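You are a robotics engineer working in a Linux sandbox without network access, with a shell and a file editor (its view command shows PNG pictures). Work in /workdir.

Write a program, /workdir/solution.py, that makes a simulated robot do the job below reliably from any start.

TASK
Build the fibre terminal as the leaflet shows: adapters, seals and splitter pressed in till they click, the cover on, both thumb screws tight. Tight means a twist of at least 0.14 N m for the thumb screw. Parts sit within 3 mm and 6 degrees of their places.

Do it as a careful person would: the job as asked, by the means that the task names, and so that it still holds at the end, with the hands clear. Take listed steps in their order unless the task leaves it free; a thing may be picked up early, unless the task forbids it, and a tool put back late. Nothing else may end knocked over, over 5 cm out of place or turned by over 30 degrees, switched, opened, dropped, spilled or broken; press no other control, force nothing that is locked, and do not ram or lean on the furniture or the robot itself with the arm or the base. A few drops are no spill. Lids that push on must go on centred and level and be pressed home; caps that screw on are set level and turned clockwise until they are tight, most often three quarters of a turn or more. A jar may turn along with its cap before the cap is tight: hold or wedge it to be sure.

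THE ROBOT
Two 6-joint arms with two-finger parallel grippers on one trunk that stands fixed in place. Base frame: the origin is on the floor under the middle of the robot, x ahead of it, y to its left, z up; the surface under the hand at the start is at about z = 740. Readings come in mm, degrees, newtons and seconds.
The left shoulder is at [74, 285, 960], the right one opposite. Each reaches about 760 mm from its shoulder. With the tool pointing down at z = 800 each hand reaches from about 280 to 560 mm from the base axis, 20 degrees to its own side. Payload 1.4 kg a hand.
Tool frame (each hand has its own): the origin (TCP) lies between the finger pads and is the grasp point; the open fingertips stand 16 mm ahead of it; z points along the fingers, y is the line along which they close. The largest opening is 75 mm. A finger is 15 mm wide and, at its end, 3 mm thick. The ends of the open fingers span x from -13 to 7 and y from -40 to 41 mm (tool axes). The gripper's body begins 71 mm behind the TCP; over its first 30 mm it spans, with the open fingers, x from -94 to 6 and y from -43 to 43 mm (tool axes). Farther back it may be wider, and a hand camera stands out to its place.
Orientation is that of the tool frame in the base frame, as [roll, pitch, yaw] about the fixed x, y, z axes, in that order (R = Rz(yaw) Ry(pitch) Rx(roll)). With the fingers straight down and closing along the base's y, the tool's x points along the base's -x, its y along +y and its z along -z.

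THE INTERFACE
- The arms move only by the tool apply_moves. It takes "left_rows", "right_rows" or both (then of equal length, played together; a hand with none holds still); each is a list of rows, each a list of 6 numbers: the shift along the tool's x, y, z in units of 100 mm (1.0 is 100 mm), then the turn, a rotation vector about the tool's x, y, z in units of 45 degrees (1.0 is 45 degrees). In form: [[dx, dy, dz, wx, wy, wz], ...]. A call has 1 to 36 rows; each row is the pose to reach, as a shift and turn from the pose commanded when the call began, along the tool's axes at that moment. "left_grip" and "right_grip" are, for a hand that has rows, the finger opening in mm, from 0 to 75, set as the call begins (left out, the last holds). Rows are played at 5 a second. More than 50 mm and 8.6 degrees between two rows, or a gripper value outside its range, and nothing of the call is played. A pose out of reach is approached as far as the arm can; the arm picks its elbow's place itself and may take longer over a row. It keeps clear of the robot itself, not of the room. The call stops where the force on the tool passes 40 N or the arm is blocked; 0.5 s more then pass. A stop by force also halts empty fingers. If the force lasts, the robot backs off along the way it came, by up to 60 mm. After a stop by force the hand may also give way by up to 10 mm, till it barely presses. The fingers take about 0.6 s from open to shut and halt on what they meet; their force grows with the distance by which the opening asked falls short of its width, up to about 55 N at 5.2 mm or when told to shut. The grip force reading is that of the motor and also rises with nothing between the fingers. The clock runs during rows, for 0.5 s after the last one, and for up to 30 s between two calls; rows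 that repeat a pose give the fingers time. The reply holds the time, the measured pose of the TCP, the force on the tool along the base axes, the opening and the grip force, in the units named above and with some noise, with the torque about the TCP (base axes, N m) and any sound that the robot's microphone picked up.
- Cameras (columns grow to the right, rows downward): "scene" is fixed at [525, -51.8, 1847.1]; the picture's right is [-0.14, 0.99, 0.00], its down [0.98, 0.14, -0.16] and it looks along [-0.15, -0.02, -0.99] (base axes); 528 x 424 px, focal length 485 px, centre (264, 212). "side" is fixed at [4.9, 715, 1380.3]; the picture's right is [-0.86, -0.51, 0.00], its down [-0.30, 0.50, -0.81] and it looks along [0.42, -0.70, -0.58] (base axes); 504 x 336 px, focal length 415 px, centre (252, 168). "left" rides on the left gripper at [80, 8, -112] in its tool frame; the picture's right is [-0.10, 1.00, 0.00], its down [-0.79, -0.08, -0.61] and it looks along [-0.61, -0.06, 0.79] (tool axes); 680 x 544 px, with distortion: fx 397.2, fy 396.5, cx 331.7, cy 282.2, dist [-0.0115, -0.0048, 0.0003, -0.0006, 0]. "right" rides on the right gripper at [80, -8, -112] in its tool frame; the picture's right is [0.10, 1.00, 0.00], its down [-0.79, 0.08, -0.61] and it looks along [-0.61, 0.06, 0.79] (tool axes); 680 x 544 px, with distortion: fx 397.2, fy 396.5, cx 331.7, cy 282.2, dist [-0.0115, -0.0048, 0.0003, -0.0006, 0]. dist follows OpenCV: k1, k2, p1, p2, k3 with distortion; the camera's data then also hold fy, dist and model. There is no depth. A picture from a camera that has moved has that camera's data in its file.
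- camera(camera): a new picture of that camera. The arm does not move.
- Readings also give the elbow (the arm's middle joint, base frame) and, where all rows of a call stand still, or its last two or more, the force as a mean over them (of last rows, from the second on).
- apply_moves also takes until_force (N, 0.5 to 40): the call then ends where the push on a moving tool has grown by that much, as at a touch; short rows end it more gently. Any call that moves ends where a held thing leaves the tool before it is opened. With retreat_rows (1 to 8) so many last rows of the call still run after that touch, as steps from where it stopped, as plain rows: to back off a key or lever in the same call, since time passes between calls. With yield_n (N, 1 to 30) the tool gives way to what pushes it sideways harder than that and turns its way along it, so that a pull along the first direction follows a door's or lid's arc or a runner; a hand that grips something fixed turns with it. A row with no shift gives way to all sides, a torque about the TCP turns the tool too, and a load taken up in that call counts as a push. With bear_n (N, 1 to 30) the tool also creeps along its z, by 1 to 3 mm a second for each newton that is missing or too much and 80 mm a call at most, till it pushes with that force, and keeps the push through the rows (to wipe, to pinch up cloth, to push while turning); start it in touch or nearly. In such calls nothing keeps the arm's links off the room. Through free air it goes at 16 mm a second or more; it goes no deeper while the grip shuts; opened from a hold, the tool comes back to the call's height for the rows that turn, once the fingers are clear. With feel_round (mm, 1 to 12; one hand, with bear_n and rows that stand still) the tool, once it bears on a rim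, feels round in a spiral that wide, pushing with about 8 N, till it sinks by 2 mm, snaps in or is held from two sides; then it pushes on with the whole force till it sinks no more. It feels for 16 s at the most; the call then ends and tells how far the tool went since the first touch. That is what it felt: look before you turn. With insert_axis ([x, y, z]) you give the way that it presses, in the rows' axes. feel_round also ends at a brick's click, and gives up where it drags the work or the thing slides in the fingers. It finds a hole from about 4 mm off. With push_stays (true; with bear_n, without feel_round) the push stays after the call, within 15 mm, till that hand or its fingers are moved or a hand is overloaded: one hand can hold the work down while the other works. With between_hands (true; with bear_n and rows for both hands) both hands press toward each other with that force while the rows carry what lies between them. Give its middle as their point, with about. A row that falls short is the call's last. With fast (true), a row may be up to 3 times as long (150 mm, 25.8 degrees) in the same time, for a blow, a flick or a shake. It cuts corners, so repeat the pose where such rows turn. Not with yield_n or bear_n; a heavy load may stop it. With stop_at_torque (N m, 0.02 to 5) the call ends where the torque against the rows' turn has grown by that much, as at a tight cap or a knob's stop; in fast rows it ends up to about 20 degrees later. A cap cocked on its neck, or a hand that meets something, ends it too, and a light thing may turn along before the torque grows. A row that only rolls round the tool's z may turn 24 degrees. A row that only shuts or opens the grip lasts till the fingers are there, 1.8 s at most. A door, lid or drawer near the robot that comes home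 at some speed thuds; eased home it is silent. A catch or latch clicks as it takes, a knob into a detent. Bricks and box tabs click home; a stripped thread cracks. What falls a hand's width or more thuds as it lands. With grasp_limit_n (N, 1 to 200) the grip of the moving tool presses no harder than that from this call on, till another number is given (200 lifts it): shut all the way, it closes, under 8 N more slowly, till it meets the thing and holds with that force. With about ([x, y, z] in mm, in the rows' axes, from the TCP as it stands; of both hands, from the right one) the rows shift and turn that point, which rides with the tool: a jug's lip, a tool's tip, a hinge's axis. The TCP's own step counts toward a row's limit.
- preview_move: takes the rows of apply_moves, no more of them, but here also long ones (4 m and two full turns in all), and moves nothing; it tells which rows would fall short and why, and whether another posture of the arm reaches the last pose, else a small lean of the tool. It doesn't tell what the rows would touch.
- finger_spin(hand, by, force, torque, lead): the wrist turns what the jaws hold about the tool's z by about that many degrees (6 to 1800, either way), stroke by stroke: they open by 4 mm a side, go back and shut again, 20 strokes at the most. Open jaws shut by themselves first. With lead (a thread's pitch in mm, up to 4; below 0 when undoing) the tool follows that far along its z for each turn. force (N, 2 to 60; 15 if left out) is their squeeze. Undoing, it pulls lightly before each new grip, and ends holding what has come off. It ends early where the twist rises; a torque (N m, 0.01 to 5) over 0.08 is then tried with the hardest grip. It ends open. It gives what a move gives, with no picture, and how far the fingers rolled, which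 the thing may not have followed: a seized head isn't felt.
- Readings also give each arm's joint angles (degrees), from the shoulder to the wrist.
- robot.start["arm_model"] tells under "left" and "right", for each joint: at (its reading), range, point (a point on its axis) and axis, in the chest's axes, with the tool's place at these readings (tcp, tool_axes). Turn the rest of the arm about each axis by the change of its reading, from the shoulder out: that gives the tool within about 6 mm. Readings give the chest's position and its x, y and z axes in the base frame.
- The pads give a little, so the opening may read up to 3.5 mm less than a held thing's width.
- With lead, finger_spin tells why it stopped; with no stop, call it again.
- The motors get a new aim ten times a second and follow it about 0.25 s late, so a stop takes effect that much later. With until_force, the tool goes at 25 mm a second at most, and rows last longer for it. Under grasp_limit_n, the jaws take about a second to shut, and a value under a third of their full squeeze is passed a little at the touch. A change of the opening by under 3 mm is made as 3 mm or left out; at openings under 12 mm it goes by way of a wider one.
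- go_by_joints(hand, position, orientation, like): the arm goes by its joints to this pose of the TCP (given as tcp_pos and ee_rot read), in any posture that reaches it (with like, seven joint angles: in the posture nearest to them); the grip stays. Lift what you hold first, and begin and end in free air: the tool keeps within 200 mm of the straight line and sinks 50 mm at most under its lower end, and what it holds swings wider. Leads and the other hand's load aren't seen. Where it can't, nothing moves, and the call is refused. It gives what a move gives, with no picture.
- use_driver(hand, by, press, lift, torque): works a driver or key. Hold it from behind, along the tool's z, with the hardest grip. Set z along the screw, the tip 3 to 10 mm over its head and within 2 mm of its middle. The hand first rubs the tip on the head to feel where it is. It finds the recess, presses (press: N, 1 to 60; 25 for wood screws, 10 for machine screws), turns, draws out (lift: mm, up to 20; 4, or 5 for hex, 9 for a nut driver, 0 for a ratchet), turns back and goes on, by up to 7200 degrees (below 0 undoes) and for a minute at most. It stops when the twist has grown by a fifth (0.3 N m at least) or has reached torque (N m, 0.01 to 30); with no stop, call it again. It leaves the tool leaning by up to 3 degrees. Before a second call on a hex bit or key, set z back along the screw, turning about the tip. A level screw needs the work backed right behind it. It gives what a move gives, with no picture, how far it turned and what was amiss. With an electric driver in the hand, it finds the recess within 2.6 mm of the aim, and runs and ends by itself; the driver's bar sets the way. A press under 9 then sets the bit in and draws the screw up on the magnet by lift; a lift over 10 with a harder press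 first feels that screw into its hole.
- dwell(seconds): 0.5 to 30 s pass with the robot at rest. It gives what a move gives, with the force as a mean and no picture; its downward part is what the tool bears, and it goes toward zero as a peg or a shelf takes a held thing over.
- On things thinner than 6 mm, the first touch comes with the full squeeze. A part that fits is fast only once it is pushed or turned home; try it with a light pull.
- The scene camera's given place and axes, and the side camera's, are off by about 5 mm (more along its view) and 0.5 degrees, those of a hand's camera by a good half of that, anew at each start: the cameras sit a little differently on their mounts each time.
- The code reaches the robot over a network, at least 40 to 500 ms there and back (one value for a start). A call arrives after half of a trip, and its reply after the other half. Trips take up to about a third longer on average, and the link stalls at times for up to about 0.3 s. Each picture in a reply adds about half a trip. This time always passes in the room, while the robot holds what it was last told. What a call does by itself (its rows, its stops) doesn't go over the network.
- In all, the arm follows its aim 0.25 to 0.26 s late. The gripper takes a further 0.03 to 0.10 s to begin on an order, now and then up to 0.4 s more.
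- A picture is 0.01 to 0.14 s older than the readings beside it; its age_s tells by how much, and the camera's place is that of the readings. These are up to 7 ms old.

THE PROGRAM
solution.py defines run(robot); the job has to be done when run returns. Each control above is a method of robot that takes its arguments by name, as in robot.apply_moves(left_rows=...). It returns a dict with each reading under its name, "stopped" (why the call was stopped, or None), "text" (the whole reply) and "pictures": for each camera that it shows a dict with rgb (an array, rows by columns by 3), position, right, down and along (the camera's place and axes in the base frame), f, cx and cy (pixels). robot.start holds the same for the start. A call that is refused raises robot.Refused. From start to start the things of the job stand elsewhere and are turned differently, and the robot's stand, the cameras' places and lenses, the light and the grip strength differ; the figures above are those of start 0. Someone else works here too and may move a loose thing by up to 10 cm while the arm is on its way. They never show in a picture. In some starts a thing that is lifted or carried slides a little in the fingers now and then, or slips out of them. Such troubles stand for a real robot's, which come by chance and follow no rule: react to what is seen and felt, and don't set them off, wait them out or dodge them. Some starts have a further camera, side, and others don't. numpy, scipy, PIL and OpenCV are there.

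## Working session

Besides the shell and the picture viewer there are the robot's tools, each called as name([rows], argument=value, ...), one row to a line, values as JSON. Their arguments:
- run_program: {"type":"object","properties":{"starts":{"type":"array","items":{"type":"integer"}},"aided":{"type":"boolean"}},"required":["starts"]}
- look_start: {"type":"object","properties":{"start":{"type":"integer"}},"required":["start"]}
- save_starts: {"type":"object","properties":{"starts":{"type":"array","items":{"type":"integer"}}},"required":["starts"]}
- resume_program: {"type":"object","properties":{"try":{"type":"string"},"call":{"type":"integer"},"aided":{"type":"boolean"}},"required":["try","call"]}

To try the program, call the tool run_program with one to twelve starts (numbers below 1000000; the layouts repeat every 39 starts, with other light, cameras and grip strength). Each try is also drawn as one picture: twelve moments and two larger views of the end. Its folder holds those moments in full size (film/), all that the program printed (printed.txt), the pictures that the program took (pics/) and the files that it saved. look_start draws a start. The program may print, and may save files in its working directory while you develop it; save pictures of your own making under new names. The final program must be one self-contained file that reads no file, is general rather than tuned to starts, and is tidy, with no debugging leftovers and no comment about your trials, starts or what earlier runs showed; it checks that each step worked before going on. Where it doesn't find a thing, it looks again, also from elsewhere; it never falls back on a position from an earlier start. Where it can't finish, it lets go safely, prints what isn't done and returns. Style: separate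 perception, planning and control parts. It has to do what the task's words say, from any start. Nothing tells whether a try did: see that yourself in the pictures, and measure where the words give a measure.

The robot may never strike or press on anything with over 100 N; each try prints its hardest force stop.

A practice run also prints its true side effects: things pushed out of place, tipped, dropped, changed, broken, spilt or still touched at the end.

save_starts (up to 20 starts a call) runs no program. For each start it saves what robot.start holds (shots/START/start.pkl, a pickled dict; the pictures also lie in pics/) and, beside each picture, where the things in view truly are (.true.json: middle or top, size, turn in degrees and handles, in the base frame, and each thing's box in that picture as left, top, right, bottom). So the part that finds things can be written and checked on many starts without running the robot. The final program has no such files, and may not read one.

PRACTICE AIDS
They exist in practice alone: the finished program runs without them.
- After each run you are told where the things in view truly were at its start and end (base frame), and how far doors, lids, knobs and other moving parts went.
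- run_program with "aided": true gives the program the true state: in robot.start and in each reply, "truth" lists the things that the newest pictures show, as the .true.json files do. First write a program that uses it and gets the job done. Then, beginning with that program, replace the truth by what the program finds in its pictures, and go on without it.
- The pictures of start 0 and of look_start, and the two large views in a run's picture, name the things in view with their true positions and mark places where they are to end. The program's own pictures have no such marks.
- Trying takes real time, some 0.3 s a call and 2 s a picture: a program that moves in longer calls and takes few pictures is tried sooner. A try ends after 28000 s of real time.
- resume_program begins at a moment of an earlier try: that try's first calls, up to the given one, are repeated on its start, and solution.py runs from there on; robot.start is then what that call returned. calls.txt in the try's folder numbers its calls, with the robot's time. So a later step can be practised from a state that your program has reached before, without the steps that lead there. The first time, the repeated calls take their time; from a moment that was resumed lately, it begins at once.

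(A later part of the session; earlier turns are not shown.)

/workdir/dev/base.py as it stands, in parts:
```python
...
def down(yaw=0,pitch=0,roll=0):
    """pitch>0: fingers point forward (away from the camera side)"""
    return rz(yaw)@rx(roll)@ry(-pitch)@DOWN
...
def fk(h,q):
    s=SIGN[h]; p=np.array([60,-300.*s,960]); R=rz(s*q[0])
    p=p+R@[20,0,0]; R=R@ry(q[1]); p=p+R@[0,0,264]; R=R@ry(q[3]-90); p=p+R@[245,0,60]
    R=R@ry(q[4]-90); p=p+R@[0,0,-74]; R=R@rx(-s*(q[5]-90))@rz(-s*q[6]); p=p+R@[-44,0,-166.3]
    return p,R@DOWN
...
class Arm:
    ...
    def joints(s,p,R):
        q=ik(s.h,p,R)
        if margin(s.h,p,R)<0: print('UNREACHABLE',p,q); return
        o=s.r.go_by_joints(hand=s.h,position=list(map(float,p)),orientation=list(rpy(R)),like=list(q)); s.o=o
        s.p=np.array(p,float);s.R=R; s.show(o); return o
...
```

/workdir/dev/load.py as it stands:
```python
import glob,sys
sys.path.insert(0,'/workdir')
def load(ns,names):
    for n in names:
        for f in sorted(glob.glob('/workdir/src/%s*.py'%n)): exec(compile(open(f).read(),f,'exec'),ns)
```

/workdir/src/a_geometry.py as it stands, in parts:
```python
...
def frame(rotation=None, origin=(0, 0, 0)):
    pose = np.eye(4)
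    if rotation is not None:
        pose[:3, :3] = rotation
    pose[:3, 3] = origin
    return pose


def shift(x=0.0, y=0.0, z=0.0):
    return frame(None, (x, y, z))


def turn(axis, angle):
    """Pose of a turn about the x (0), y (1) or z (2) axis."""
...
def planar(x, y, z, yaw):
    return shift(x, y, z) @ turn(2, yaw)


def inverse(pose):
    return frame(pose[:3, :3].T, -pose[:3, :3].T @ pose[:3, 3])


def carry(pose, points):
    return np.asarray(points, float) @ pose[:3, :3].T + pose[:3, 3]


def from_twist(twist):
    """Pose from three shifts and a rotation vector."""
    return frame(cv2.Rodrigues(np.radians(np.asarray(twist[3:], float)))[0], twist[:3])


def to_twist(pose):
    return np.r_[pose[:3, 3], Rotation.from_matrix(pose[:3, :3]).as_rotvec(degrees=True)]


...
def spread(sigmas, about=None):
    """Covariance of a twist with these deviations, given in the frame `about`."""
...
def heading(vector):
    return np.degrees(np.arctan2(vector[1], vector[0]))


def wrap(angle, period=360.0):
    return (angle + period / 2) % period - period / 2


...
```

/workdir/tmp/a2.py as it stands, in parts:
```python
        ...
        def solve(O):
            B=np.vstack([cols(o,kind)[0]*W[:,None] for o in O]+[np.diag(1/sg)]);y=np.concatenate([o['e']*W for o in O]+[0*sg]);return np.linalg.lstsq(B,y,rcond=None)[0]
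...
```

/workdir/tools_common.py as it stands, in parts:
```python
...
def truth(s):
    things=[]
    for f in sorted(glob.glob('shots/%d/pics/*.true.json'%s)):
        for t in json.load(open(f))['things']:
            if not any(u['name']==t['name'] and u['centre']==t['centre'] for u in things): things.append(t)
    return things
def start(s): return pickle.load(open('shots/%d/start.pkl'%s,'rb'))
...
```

View /workdir/tmp/a.png

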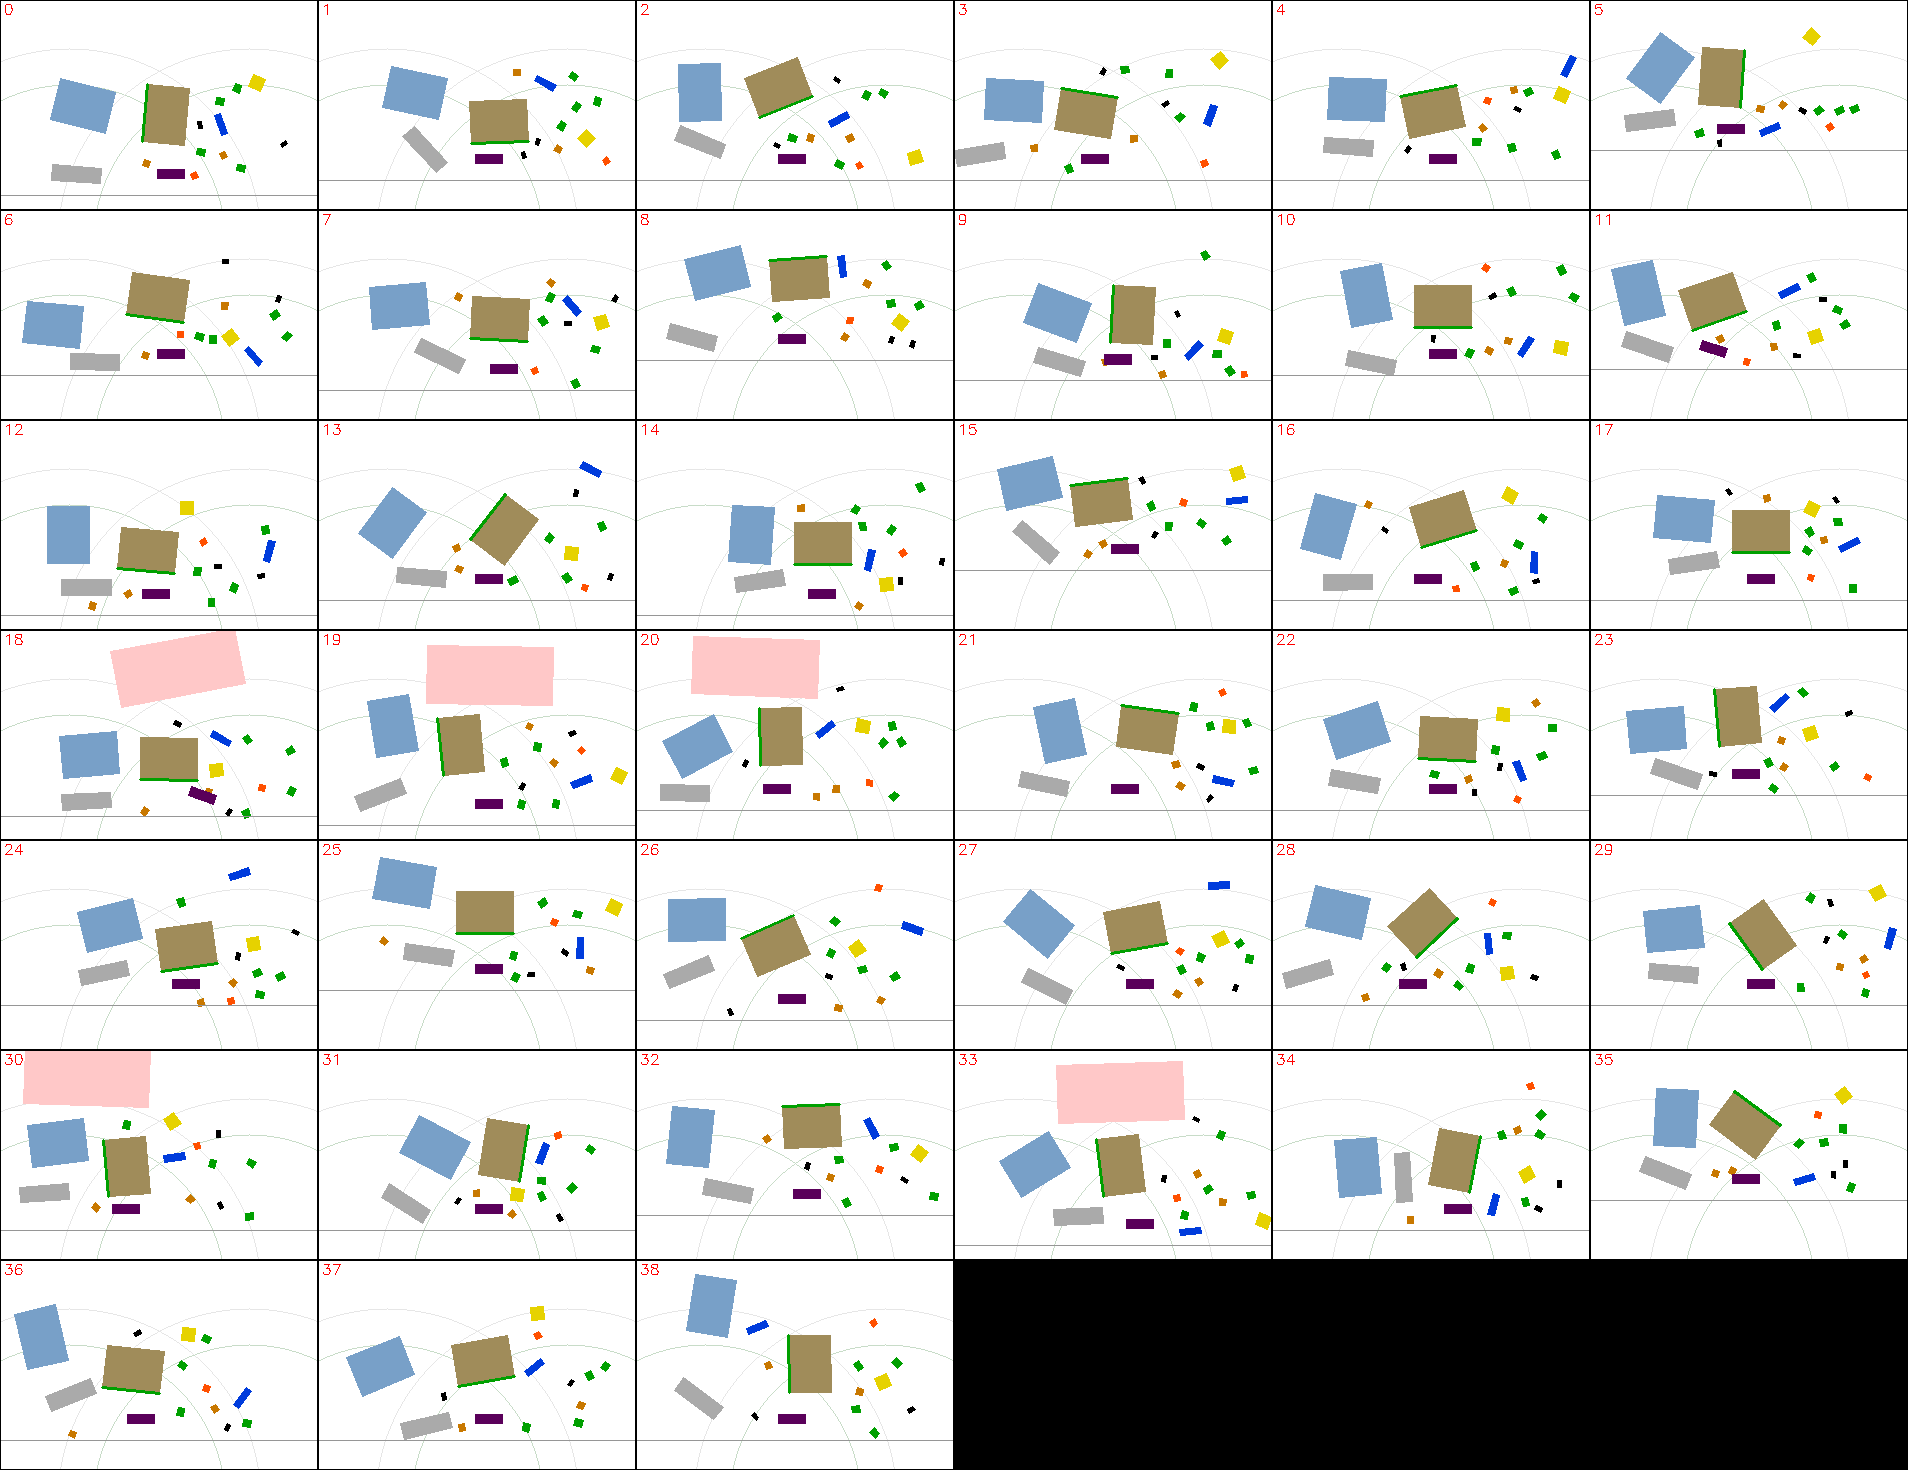

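```bash
cd /workdir && cat > src/e_kinematics.py <<'EOF'
# =============================================================================
# Kinematics. Joint vectors hold the six moving joints, shoulder first.
# =============================================================================

SIDES = {"left": -1, "right": 1}
JOINT_LOW = np.array([-148.0, -88, 18, -88, 2, -118])
JOINT_HIGH = np.array([173.0, 118, 150, 88, 178, 118])
JOINT_STIFFNESS = np.array([80.0, 80, 80, 10, 10, 10])  # N m a radian
UPPER_ARM, FOREARM, WRIST, TOOL = 264.0, (245.0, 60.0), 74.0, (44.0, 166.3)


def shoulder(hand):
    return np.array([60.0, -300.0 * SIDES[hand], 960.0])


def joint_frames(hand, joints):
    """The frame after each joint, and last the tool's."""
    side = SIDES[hand]
    links = (shift(*shoulder(hand)) @ turn(2, side * joints[0]),
             shift(20) @ turn(1, joints[1]),
             shift(z=UPPER_ARM) @ turn(1, joints[2] - 90),
             shift(FOREARM[0], 0, FOREARM[1]) @ turn(1, joints[3] - 90),
             shift(z=-WRIST) @ turn(0, side * (90 - joints[4])),
             turn(2, -side * joints[5]),
             shift(-TOOL[0], 0, -TOOL[1]) @ turn(1, 180))
    return list(itertools.accumulate(links, np.matmul))


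def forward(hand, joints):
    return joint_frames(hand, joints)[-1]


def jacobian(hand, joints, point=(0, 0, 0)):
    """Shift of a point of the tool and turn of the tool, in base axes, per degree of each joint."""
    *frames, tool = joint_frames(hand, joints)
    side = SIDES[hand]
    axes = np.array([sign * at[:3, axis] for at, axis, sign
                     in zip(frames, (2, 1, 1, 1, 0, 2), (side, 1, 1, 1, -side, -side))])
    levers = carry(tool, point) - np.array([at[:3, 3] for at in frames])
    return np.r_[np.radians(np.cross(axes, levers)).T, axes.T]


def backward(hand, poses):
    """Joint angles for one tool pose or a stack of them; beyond reach the elbow reads as overstretched."""
    side, axes = SIDES[hand], poses[..., :3, :3] * [-1, 1, -1]
    wrist = poses[..., :3, 3] + axes @ [TOOL[0], 0, TOOL[1]] - shoulder(hand)
    swing = np.arctan2(wrist[..., 1], wrist[..., 0])
    cos, sin = np.cos(swing)[..., None], np.sin(swing)[..., None]
    ahead, across = cos * axes[..., 0, :] + sin * axes[..., 1, :], cos * axes[..., 1, :] - sin * axes[..., 0, :]
    pitch = np.arctan2(ahead[..., 2], axes[..., 2, 2])
    lean, roll = -np.arcsin(np.clip(across[..., 2], -1, 1)), np.arctan2(across[..., 0], across[..., 1])
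    out = np.hypot(wrist[..., 0], wrist[..., 1]) + WRIST * np.sin(pitch) - 20
    up, forearm = wrist[..., 2] + WRIST * np.cos(pitch), np.hypot(*FOREARM)
    stretch = (out ** 2 + up ** 2 - UPPER_ARM ** 2 - forearm ** 2) / (2 * UPPER_ARM * forearm)
    bend = np.arccos(np.clip(stretch, -1, 1))
    lift = np.arctan2(out, up) - np.arctan2(forearm * np.sin(bend), UPPER_ARM + forearm * np.cos(bend))
    elbow = bend + np.arctan2(FOREARM[1], FOREARM[0]) - np.maximum(stretch - 1, 0)
    return np.degrees(np.stack([side * swing, lift, elbow, pitch + np.pi - lift - elbow,
                                np.pi / 2 - side * lean, -side * roll], -1))


def joint_room(joints):
    """Degrees left to the nearest joint limit."""
    return np.minimum(joints - JOINT_LOW, JOINT_HIGH - joints).min(-1)


def pointing_down(position, yaw=0.0, tilt=0.0):
    """Tool pose with the fingers down and the camera on the -x side, tilted away from it, then turned."""
    return planar(*position, yaw) @ turn(1, 180 - tilt)
EOF
cat > tmp/k2.py <<'EOF'
import sys; sys.path.insert(0,'/workdir/dev')
from load import load; load(globals(),['a_','e_'])
import base
from tools_common import *
rng=np.random.default_rng(0);E=[]
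for k in range(200):
    h=['left','right'][k%2];q=rng.uniform([-40,10,30,-60,40,-110],[60,80,120,80,140,110])
    T=forward(h,q);p,R=base.fk(h,np.insert(q,2,0));J=jacobian(h,q)
    d=rng.normal(size=6)*0.01;T2=forward(h,q+d);dd=np.r_[T2[:3,3]-T[:3,3],Rotation.from_matrix(T2[:3,:3]@T[:3,:3].T).as_rotvec(degrees=True)]
    E.append([np.abs(T-frame(R,p)).max(),np.abs(wrap(backward(h,T)-q)).max(),np.abs(J@d-dd).max()])
print(np.median(E,0),np.max(E,0))
print(np.abs(pointing_down((1,2,3),20,30)[:3,:3]-base.down(20,30)).max())
print(set(tuple(start(s)['chest position']) for s in range(40)), set(t['foot_top_z'][0] for s in range(40) for t in truth(s) if t['name']=='terminal case'))
print(start(0)['text'][:1500])
EOF
python tmp/k2.py; python - <<'EOF'
import pickle,numpy as np
A=pickle.load(open('/workdir/tmp/armdata.pkl','rb'));print(A[3].keys())
EOF
cd /workdir; python tmp/a2.py | tail -22
```

```text
[1.11022302e-16 2.84217094e-14 2.00304028e-05] [1.24900090e-16 1.70530257e-13 1.09899251e-04]
0.0
{(-0.1, -0.1, 959.9), (0.3, -0.1, 960.0), (0.0, 0.0, 959.8), (0.1, 0.0, 960.0), (-0.0, 0.1, 960.0), (-0.0, 0.0, 959.9), (0.1, 0.0, 960.1), (-0.1, 0.0, 959.8), (0.1, 0.1, 960.0), (0.0, 0.1, 959.9), (-0.0, -0.2, 959.9), (-0.1, -0.2, 960.0), (0.0, -0.1, 960.3), (0.1, 0.1, 960.2), (-0.0, -0.1, 960.0), (0.2, 0.1, 959.8), (0.1, 0.1, 959.9), (-0.1, 0.1, 959.9), (0.1, -0.2, 959.9), (0.0, -0.1, 960.1), (0.1, -0.1, 960.3), (-0.1, -0.1, 960.0), (0.0, -0.1, 959.8), (0.1, -0.1, 960.0), (0.1, -0.1, 960.1), (0.0, 0.0, 960.0), (-0.0, 0.2, 959.9), (0.0, 0.0, 960.1)} {740.0}
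time_s: 0.0
left_tcp_pos: [270.5, 24.6, 962.3]
left_ee_rot: [179.2, -0.2, 179.8]
left_force: [-0.3, 0.3, -1.1]
left_ft_torque: [-0.02, 0.04, -0.03]
left_grip_width: 75.0
left_grasp_force: 0.0
left_joint angles: [47.4, 23.7, 0.0, 80.0, 77.1, 90.4, 47.3]
left_elbow: [144.9, 207.2, 1201.8]
right_tcp_pos: [320.1, -230.5, 961.3]
right_ee_rot: [179.7, 0.1, 180.0]
right_force: [-0.7, 0.2, -0.3]
right_ft_torque: [0.03, 0.0, 0.03]
right_grip_width: 75.0
right_grasp_force: 0.1
right_joint angles: [12.7, 8.7, 0.0, 99.4, 71.7, 89.7, 12.7]
right_elbow: [119.0, -286.9, 1221.1]
chest position: [0.0, 0.0, 959.8]
chest axes: [[1.0, 0.0, 0.0], [0.0, 1.0, 0.0], [0.0, 0.0, 1.0]]
dict_keys(['s', 'h', 'k', 'q', 'tool', 'true', 'quality', 'cov', 'C'])
['lash'] [1.04 0.99 0.78 0.19 0.25 0.13] loo [1.35 1.29 1.04 0.21 0.28 0.15]
['shift'] [0.82 0.98 0.54 0.15 0.17 0.16] loo [0.93 1.11 0.63 0.16 0.18 0.18]
['shift', 'lash'] [0.53 0.55 0.44 0.14 0.16 0.11] loo [0.69 0.7  0.57 0.15 0.18 0.13]
['shift', 'lash', 'sag'] [0.47 0.51 0.39 0.13 0.13 0.11] loo [0.62 0.67 0.54 0.14 0.16 0.13]
['shift', 'lash', 'tool'] [0.37 0.38 0.45 0.12 0.12 0.1 ] loo [0.55 0.57 0.59 0.15 0.15 0.12]
['shift', 'lash', 'gain'] [0.45 0.49 0.4  0.13 0.12 0.11] loo [0.63 0.68 0.58 0.15 0.15 0.14]
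['shift', 'lash', 'brot'] [0.49 0.53 0.28 0.12 0.14 0.07] loo [0.65 0.7  0.38 0.13 0.17 0.08]
['shift', 'lash', 'sag', 'tool'] [0.32 0.34 0.4  0.1  0.1  0.1 ] loo [0.49 0.53 0.56 0.13 0.13 0.12]
[[  0.5   0.1  -1.2   1.2   3.2   1.6   4.2  -2.8   1.1  -0.8  -0.    0.7   0.1   0.   -0.   -0.2  -0.    0.1   0.   -0.   -0.1  -0.    0.1   1.6   0.4   0.1   0. ]
 [  0.1  -0.6   0.1  -0.3   0.2  -2.8   2.6  -0.4   0.7  -0.4   0.2  -0.3  -0.2  -0.   -0.   -0.1   0.    0.1  -0.   -0.1  -0.1  -0.    0.5   0.2   0.7   0.1   0. ]
 [  0.4   0.4  -1.6   5.2   0.7   2.9  19.8   5.1  -1.3  -0.4   0.4   0.1   0.1   0.1  -0.   -0.2  -0.   -0.   -0.1  -0.1   0.   -0.    0.1   0.8   1.6   0.   -0. ]
 [ -0.3  -0.7  -0.9   0.4   1.8  -2.9  -0.3   7.4  -1.5  -0.4   0.4  -0.9  -0.2   0.   -0.   -0.2  -0.   -0.   -0.1  -0.   -0.    0.    0.4   1.2   1.4   0.5   0. ]
 [  0.4   0.9  -0.3   2.1   2.5  -2.1   4.8  -3.4   0.4  -1.   -0.1   0.1   0.1   0.    0.   -0.2  -0.1  -0.   -0.   -0.   -0.   -0.   -0.2  -0.2   0.7   0.2   0. ]
 [ -0.2  -0.9   0.5   0.8  -0.    5.9   3.9  -4.4  -1.2  -1.2   0.2   0.5  -0.1   0.    0.1  -0.1  -0.   -0.   -0.1  -0.1  -0.    0.    0.3  -0.    1.2  -0.1   0. ]
 [ -0.4  -1.3  -0.3  -2.3  -1.3   1.2  -9.7   4.5  -0.5  -0.4  -0.2  -0.4   0.   -0.   -0.   -0.1  -0.   -0.   -0.   -0.   -0.   -0.    0.8   0.4   0.7   0.5   0. ]
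 [  0.4  -0.2  -1.7   4.9   1.4  -0.7  15.1   0.6  -6.9  -0.9   0.4  -0.3  -0.   -0.1  -0.   -0.2   0.   -0.1  -0.1  -0.2  -0.1  -0.    0.3   0.9   1.4  -0.1   0. ]
 [  0.   -0.5  -0.7  -1.    1.   -0.2  -4.1  -2.3   1.8  -0.5  -0.    0.1   0.2  -0.1   0.   -0.1   0.    0.    0.   -0.   -0.    0.    0.4   1.    1.1   0.    0. ]
 [  0.5   0.3  -1.    2.3   1.8   0.7   8.4  -1.4   0.3  -0.6   0.   -0.4  -0.1   0.    0.   -0.1  -0.   -0.   -0.   -0.   -0.    0.    0.2   0.6   0.6   0.1   0. ]
 [ -0.1  -1.5  -1.7  -2.3  -0.    0.7 -18.6   0.4  -6.   -0.6   0.3  -1.    0.1  -0.1  -0.   -0.1   0.    0.1  -0.1  -0.   -0.    0.    0.8   0.2   1.1  -0.    0. ]
 [  0.3   0.1  -0.1   1.5   0.7   0.8   6.8  -2.4  -3.4  -0.8  -0.   -0.7  -0.1   0.1   0.   -0.2   0.   -0.   -0.1  -0.1   0.   -0.   -0.    0.2   0.9   0.3   0. ]]
[ 0.13 -0.32 -0.73  1.03  0.99  0.42  0.    0.    0.01  2.73  0.06 -1.38 -0.66  0.12 -0.21 -0.01 -0.01 -0.   -0.15 -0.01 -0.   -0.04 -0.07 -0.03 -0.    0.32  0.57  0.99  0.13  0.  ]
['shift', 'lash', 'sag', 'tool', 'gain', 'brot'] [0.26 0.23 0.2  0.08 0.08 0.06] loo [0.44 0.4  0.34 0.11 0.11 0.07]
```

```bash
cd /workdir && cat > src/f_calibration.py <<'EOF'
# =============================================================================
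# Perception: where the hands truly are
# =============================================================================

TABLE = 740.0
BACKLASH = np.array([0.15, 0.02, 0.04, 0.06, 0.03, 0.0])


def pose_error(pose, reference):
    """Shift and turn, in base axes, that lead from `reference` to `pose`."""
    swing = Rotation.from_matrix(pose[:3, :3] @ reference[:3, :3].T).as_rotvec(degrees=True)
    return np.r_[pose[:3, 3] - reference[:3, 3], swing]


class Calibration:
    """Kalman filter over the errors of both arms and the places of landmarks that lie on the table.

    An arm's errors are: joint offsets, a twist at the shoulder, a twist at the tool,
    the sag of three joints, and a rest that holds only near the posture of the last look.
    """

    OFFSETS, SHOULDER, FLANGE, SAG, LOCAL = slice(0, 6), slice(6, 12), slice(12, 18), slice(18, 21), slice(21, 27)
    LOCAL_SPREAD = np.array([0.05, 0.05, 0.05, 0.08, 0.08, 0.08])
    LOCAL_RANGE = 25.0
    SCATTER = (0.15, 0.15, 0.15, 0.04, 0.04, 0.04)

    def __init__(self):
        sigmas = np.r_[0.6, 1.0, 1.2, 3, 3, 3, 12, 12, 6, 0.2, 0.2, 0.2, 0.9, 0.5, 0.6, 0.1, 0.1, 0.1,
                       0.2, 0.35, 0.35, self.LOCAL_SPREAD]
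        errors = np.zeros(len(sigmas))
        errors[self.SAG] = 0.3, 0.6, 1.0
        self.state, self.cov = np.tile(errors, 2), spread(np.tile(sigmas, 2))
        self.slots = {hand: k * len(errors) + np.arange(len(errors)) for k, hand in enumerate(SIDES)}
        self.last_look = {}
        for hand, side in SIDES.items():
            home = pointing_down((430, -100 * side, TABLE + 60))
            self.last_look[hand] = joints = backward(hand, home)
            self._update(self.slots[hand], lambda x: pose_error(self._tool(hand, joints, x), home)[:3],
                         spread([5, 5, 5]))

    def _tool(self, hand, joints, errors):
        bent = joints + errors[self.OFFSETS]
        bent += errors[self.LOCAL] * np.exp(-np.linalg.norm(joints - self.last_look[hand]) / self.LOCAL_RANGE)
        bent[1:4] -= errors[self.SAG] * jacobian(hand, joints, (-44, 0, -120))[2, 1:4] / 5
        pivot = shoulder(hand)
        base = shift(*pivot) @ from_twist(errors[self.SHOULDER]) @ shift(*-pivot)
        return base @ forward(hand, bent) @ from_twist(errors[self.FLANGE])

    def _slopes(self, function, values):
        level = function(values)
        return level, np.column_stack([function(values + step) - level for step in 0.01 * np.eye(len(values))]) / 0.01

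    def _update(self, slots, misfit, noise, gate=np.inf):
        """Iterated update toward misfit(state[slots]) = 0; refused where it is more than `gate` sigmas off."""
        state = self.state
        for _ in range(3):
            miss, slopes = self._slopes(misfit, state[slots])
            surprise = slopes @ (state - self.state)[slots] - miss
            cross = self.cov[:, slots] @ slopes.T
            weight = np.linalg.inv(slopes @ cross[slots] + noise)
            previous, state = state, self.state + cross @ weight @ surprise
            if np.abs(state - previous).max() < 0.5:
                break
        if surprise @ weight @ surprise > gate ** 2:
            return False
        self.state, self.cov = state, self.cov - cross @ weight @ cross.T
        return True

    def tool(self, hand, joints):
        """True pose of the tool at these joint readings."""
        return self._tool(hand, joints, self.state[self.slots[hand]])

    def joints(self, hand, pose):
        """Joint readings at which the tool truly has this pose."""
        aim = pose
        for _ in range(4):
            joints = backward(hand, aim)
            aim = pose @ inverse(self.tool(hand, joints)) @ forward(hand, joints)
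        return backward(hand, aim)

    def place_landmark(self, name, pose, doubt):
        """Enter a landmark, or start it afresh, with the deviations of its x, y and yaw."""
        if name not in self.slots:
            self.slots[name] = len(self.state) + np.arange(3)
            self.state, self.cov = np.pad(self.state, (0, 3)), np.pad(self.cov, (0, 3))
        slots = self.slots[name]
        self.state[slots] = *pose[:2, 3], heading(pose[:3, 0])
        self.cov[slots], self.cov[:, slots] = 0, 0
        self.loosen(name, doubt)

    def loosen(self, name, doubt):
        """Allow for the landmark having moved by about this much in x, y and yaw."""
        self.cov[self.slots[name], self.slots[name]] += np.square(doubt)

    def landmark(self, name):
        x, y, yaw = self.state[self.slots[name]]
        return planar(x, y, TABLE, yaw)

    def _arrive(self, hand, joints):
        """Carry the local part of an arm's errors over to a new posture."""
        kept = np.exp(-np.linalg.norm(joints - self.last_look[hand]) / self.LOCAL_RANGE)
        local = self.slots[hand][self.LOCAL]
        self.state[local] *= kept
        self.cov[local] *= kept
        self.cov[:, local] *= kept
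        self.cov[local, local] += (1 - kept ** 2) * self.LOCAL_SPREAD ** 2
        self.last_look[hand] = joints

    def _sight(self, hand, joints, name):
        """The slots that a look depends on, and the landmark's pose in the tool frame as a function of them."""
        self._arrive(hand, joints)
        slots = np.r_[self.slots[hand], self.slots[name]]
        return slots, lambda x: inverse(self._tool(hand, joints, x[:-3])) @ planar(x[-3], x[-2], TABLE, x[-1])

    def expect(self, hand, joints, name):
        """The landmark's pose in the tool frame, and the covariance of its own twist."""
        slots, sight = self._sight(hand, joints, name)
        pose = sight(self.state[slots])
        _, slopes = self._slopes(lambda x: to_twist(inverse(pose) @ sight(x)), self.state[slots])
        return pose, slopes @ self.cov[np.ix_(slots, slots)] @ slopes.T + spread(self.SCATTER, inverse(pose))

    def observe(self, hand, joints, name, pose, cov, gate=np.inf):
        """Take in that the landmark was seen at `pose` in the tool frame. Tells whether that was credible."""
        slots, sight = self._sight(hand, joints, name)
        return self._update(slots, lambda x: to_twist(inverse(pose) @ sight(x)),
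                            cov + spread(self.SCATTER, inverse(pose)), gate)
EOF
cat > tmp/a3.py <<'EOF'
import sys,time; sys.path.insert(0,'/workdir/dev')
from load import load; load(globals(),['a_','e_','f_'])
import pickle
np.set_printoptions(linewidth=190,suppress=True,precision=2)
A=pickle.load(open('tmp/armdata.pkl','rb'))
E=[];t=time.time()
for s in (12,18,1,33,19,30):
    cal=Calibration();O=[o for o in A if o['s']==s];cal.place_landmark('case',O[0]['C'],(10,10,2));prev=None
    for o in O:
        q=backward(o['h'],o['tool']);pl=np.zeros(6) if o['k']==0 else np.tanh(q-prev);prev=q
        if o['quality']<0.7 or o['k']==0: continue
        qq=q-BACKLASH*pl;seen=inverse(o['true'])@o['C']
        exp,cov=cal.expect(o['h'],qq,'case');d=to_twist(inverse(exp)@seen)
        e=pose_error(cal.landmark('case')@inverse(seen),cal.tool(o['h'],qq))
        E.append((o['k'],*e,np.sqrt(d@np.linalg.solve(cov+o['cov'],d))))
        cal.observe(o['h'],qq,'case',seen,o['cov'])
    print(s,pose_error(cal.landmark('case'),O[0]['C']))
E=np.array(E);print(time.time()-t)
for k in range(1,16): print(k,np.sqrt((E[E[:,0]==k,1:]**2).mean(0)))
EOF
python tmp/a3.py
```

```text
12 [-2.45  0.04  0.    0.    0.    0.13]
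18 [-3.39 -3.11  0.    0.    0.    0.54]
1 [-1.34  0.03  0.    0.    0.    0.12]
33 [-1.38  2.58  0.    0.    0.   -0.48]
19 [-1.12  2.48  0.    0.    0.   -0.33]
30 [ 0.98  4.73  0.    0.    0.   -0.32]
7.143950462341309
1 [3.02 6.35 1.49 2.31 1.5  2.35 1.6 ]
2 [2.36 4.74 1.7  0.98 1.   0.72 1.97]
3 [1.   0.79 0.82 0.21 0.19 0.19 2.01]
4 [0.86 1.08 0.62 0.11 0.21 0.12 1.79]
5 [0.7  0.43 0.34 0.12 0.18 0.11 1.52]
6 [0.42 0.64 0.47 0.12 0.11 0.11 1.65]
7 [0.34 0.38 0.35 0.12 0.14 0.06 1.36]
8 [0.57 0.4  0.45 0.1  0.18 0.06 1.61]
9 [0.43 0.5  0.4  0.17 0.11 0.08 1.61]
10 [0.37 0.54 0.34 0.13 0.12 0.08 1.59]
11 [0.34 0.35 0.39 0.1  0.11 0.07 1.41]
12 [0.48 0.47 0.31 0.12 0.17 0.06 1.58]
13 [0.54 0.59 0.43 0.13 0.17 0.09 1.8 ]
14 [0.29 0.35 0.42 0.11 0.06 0.07 1.28]
15 [0.32 0.42 0.29 0.09 0.08 0.1  1.33]
```

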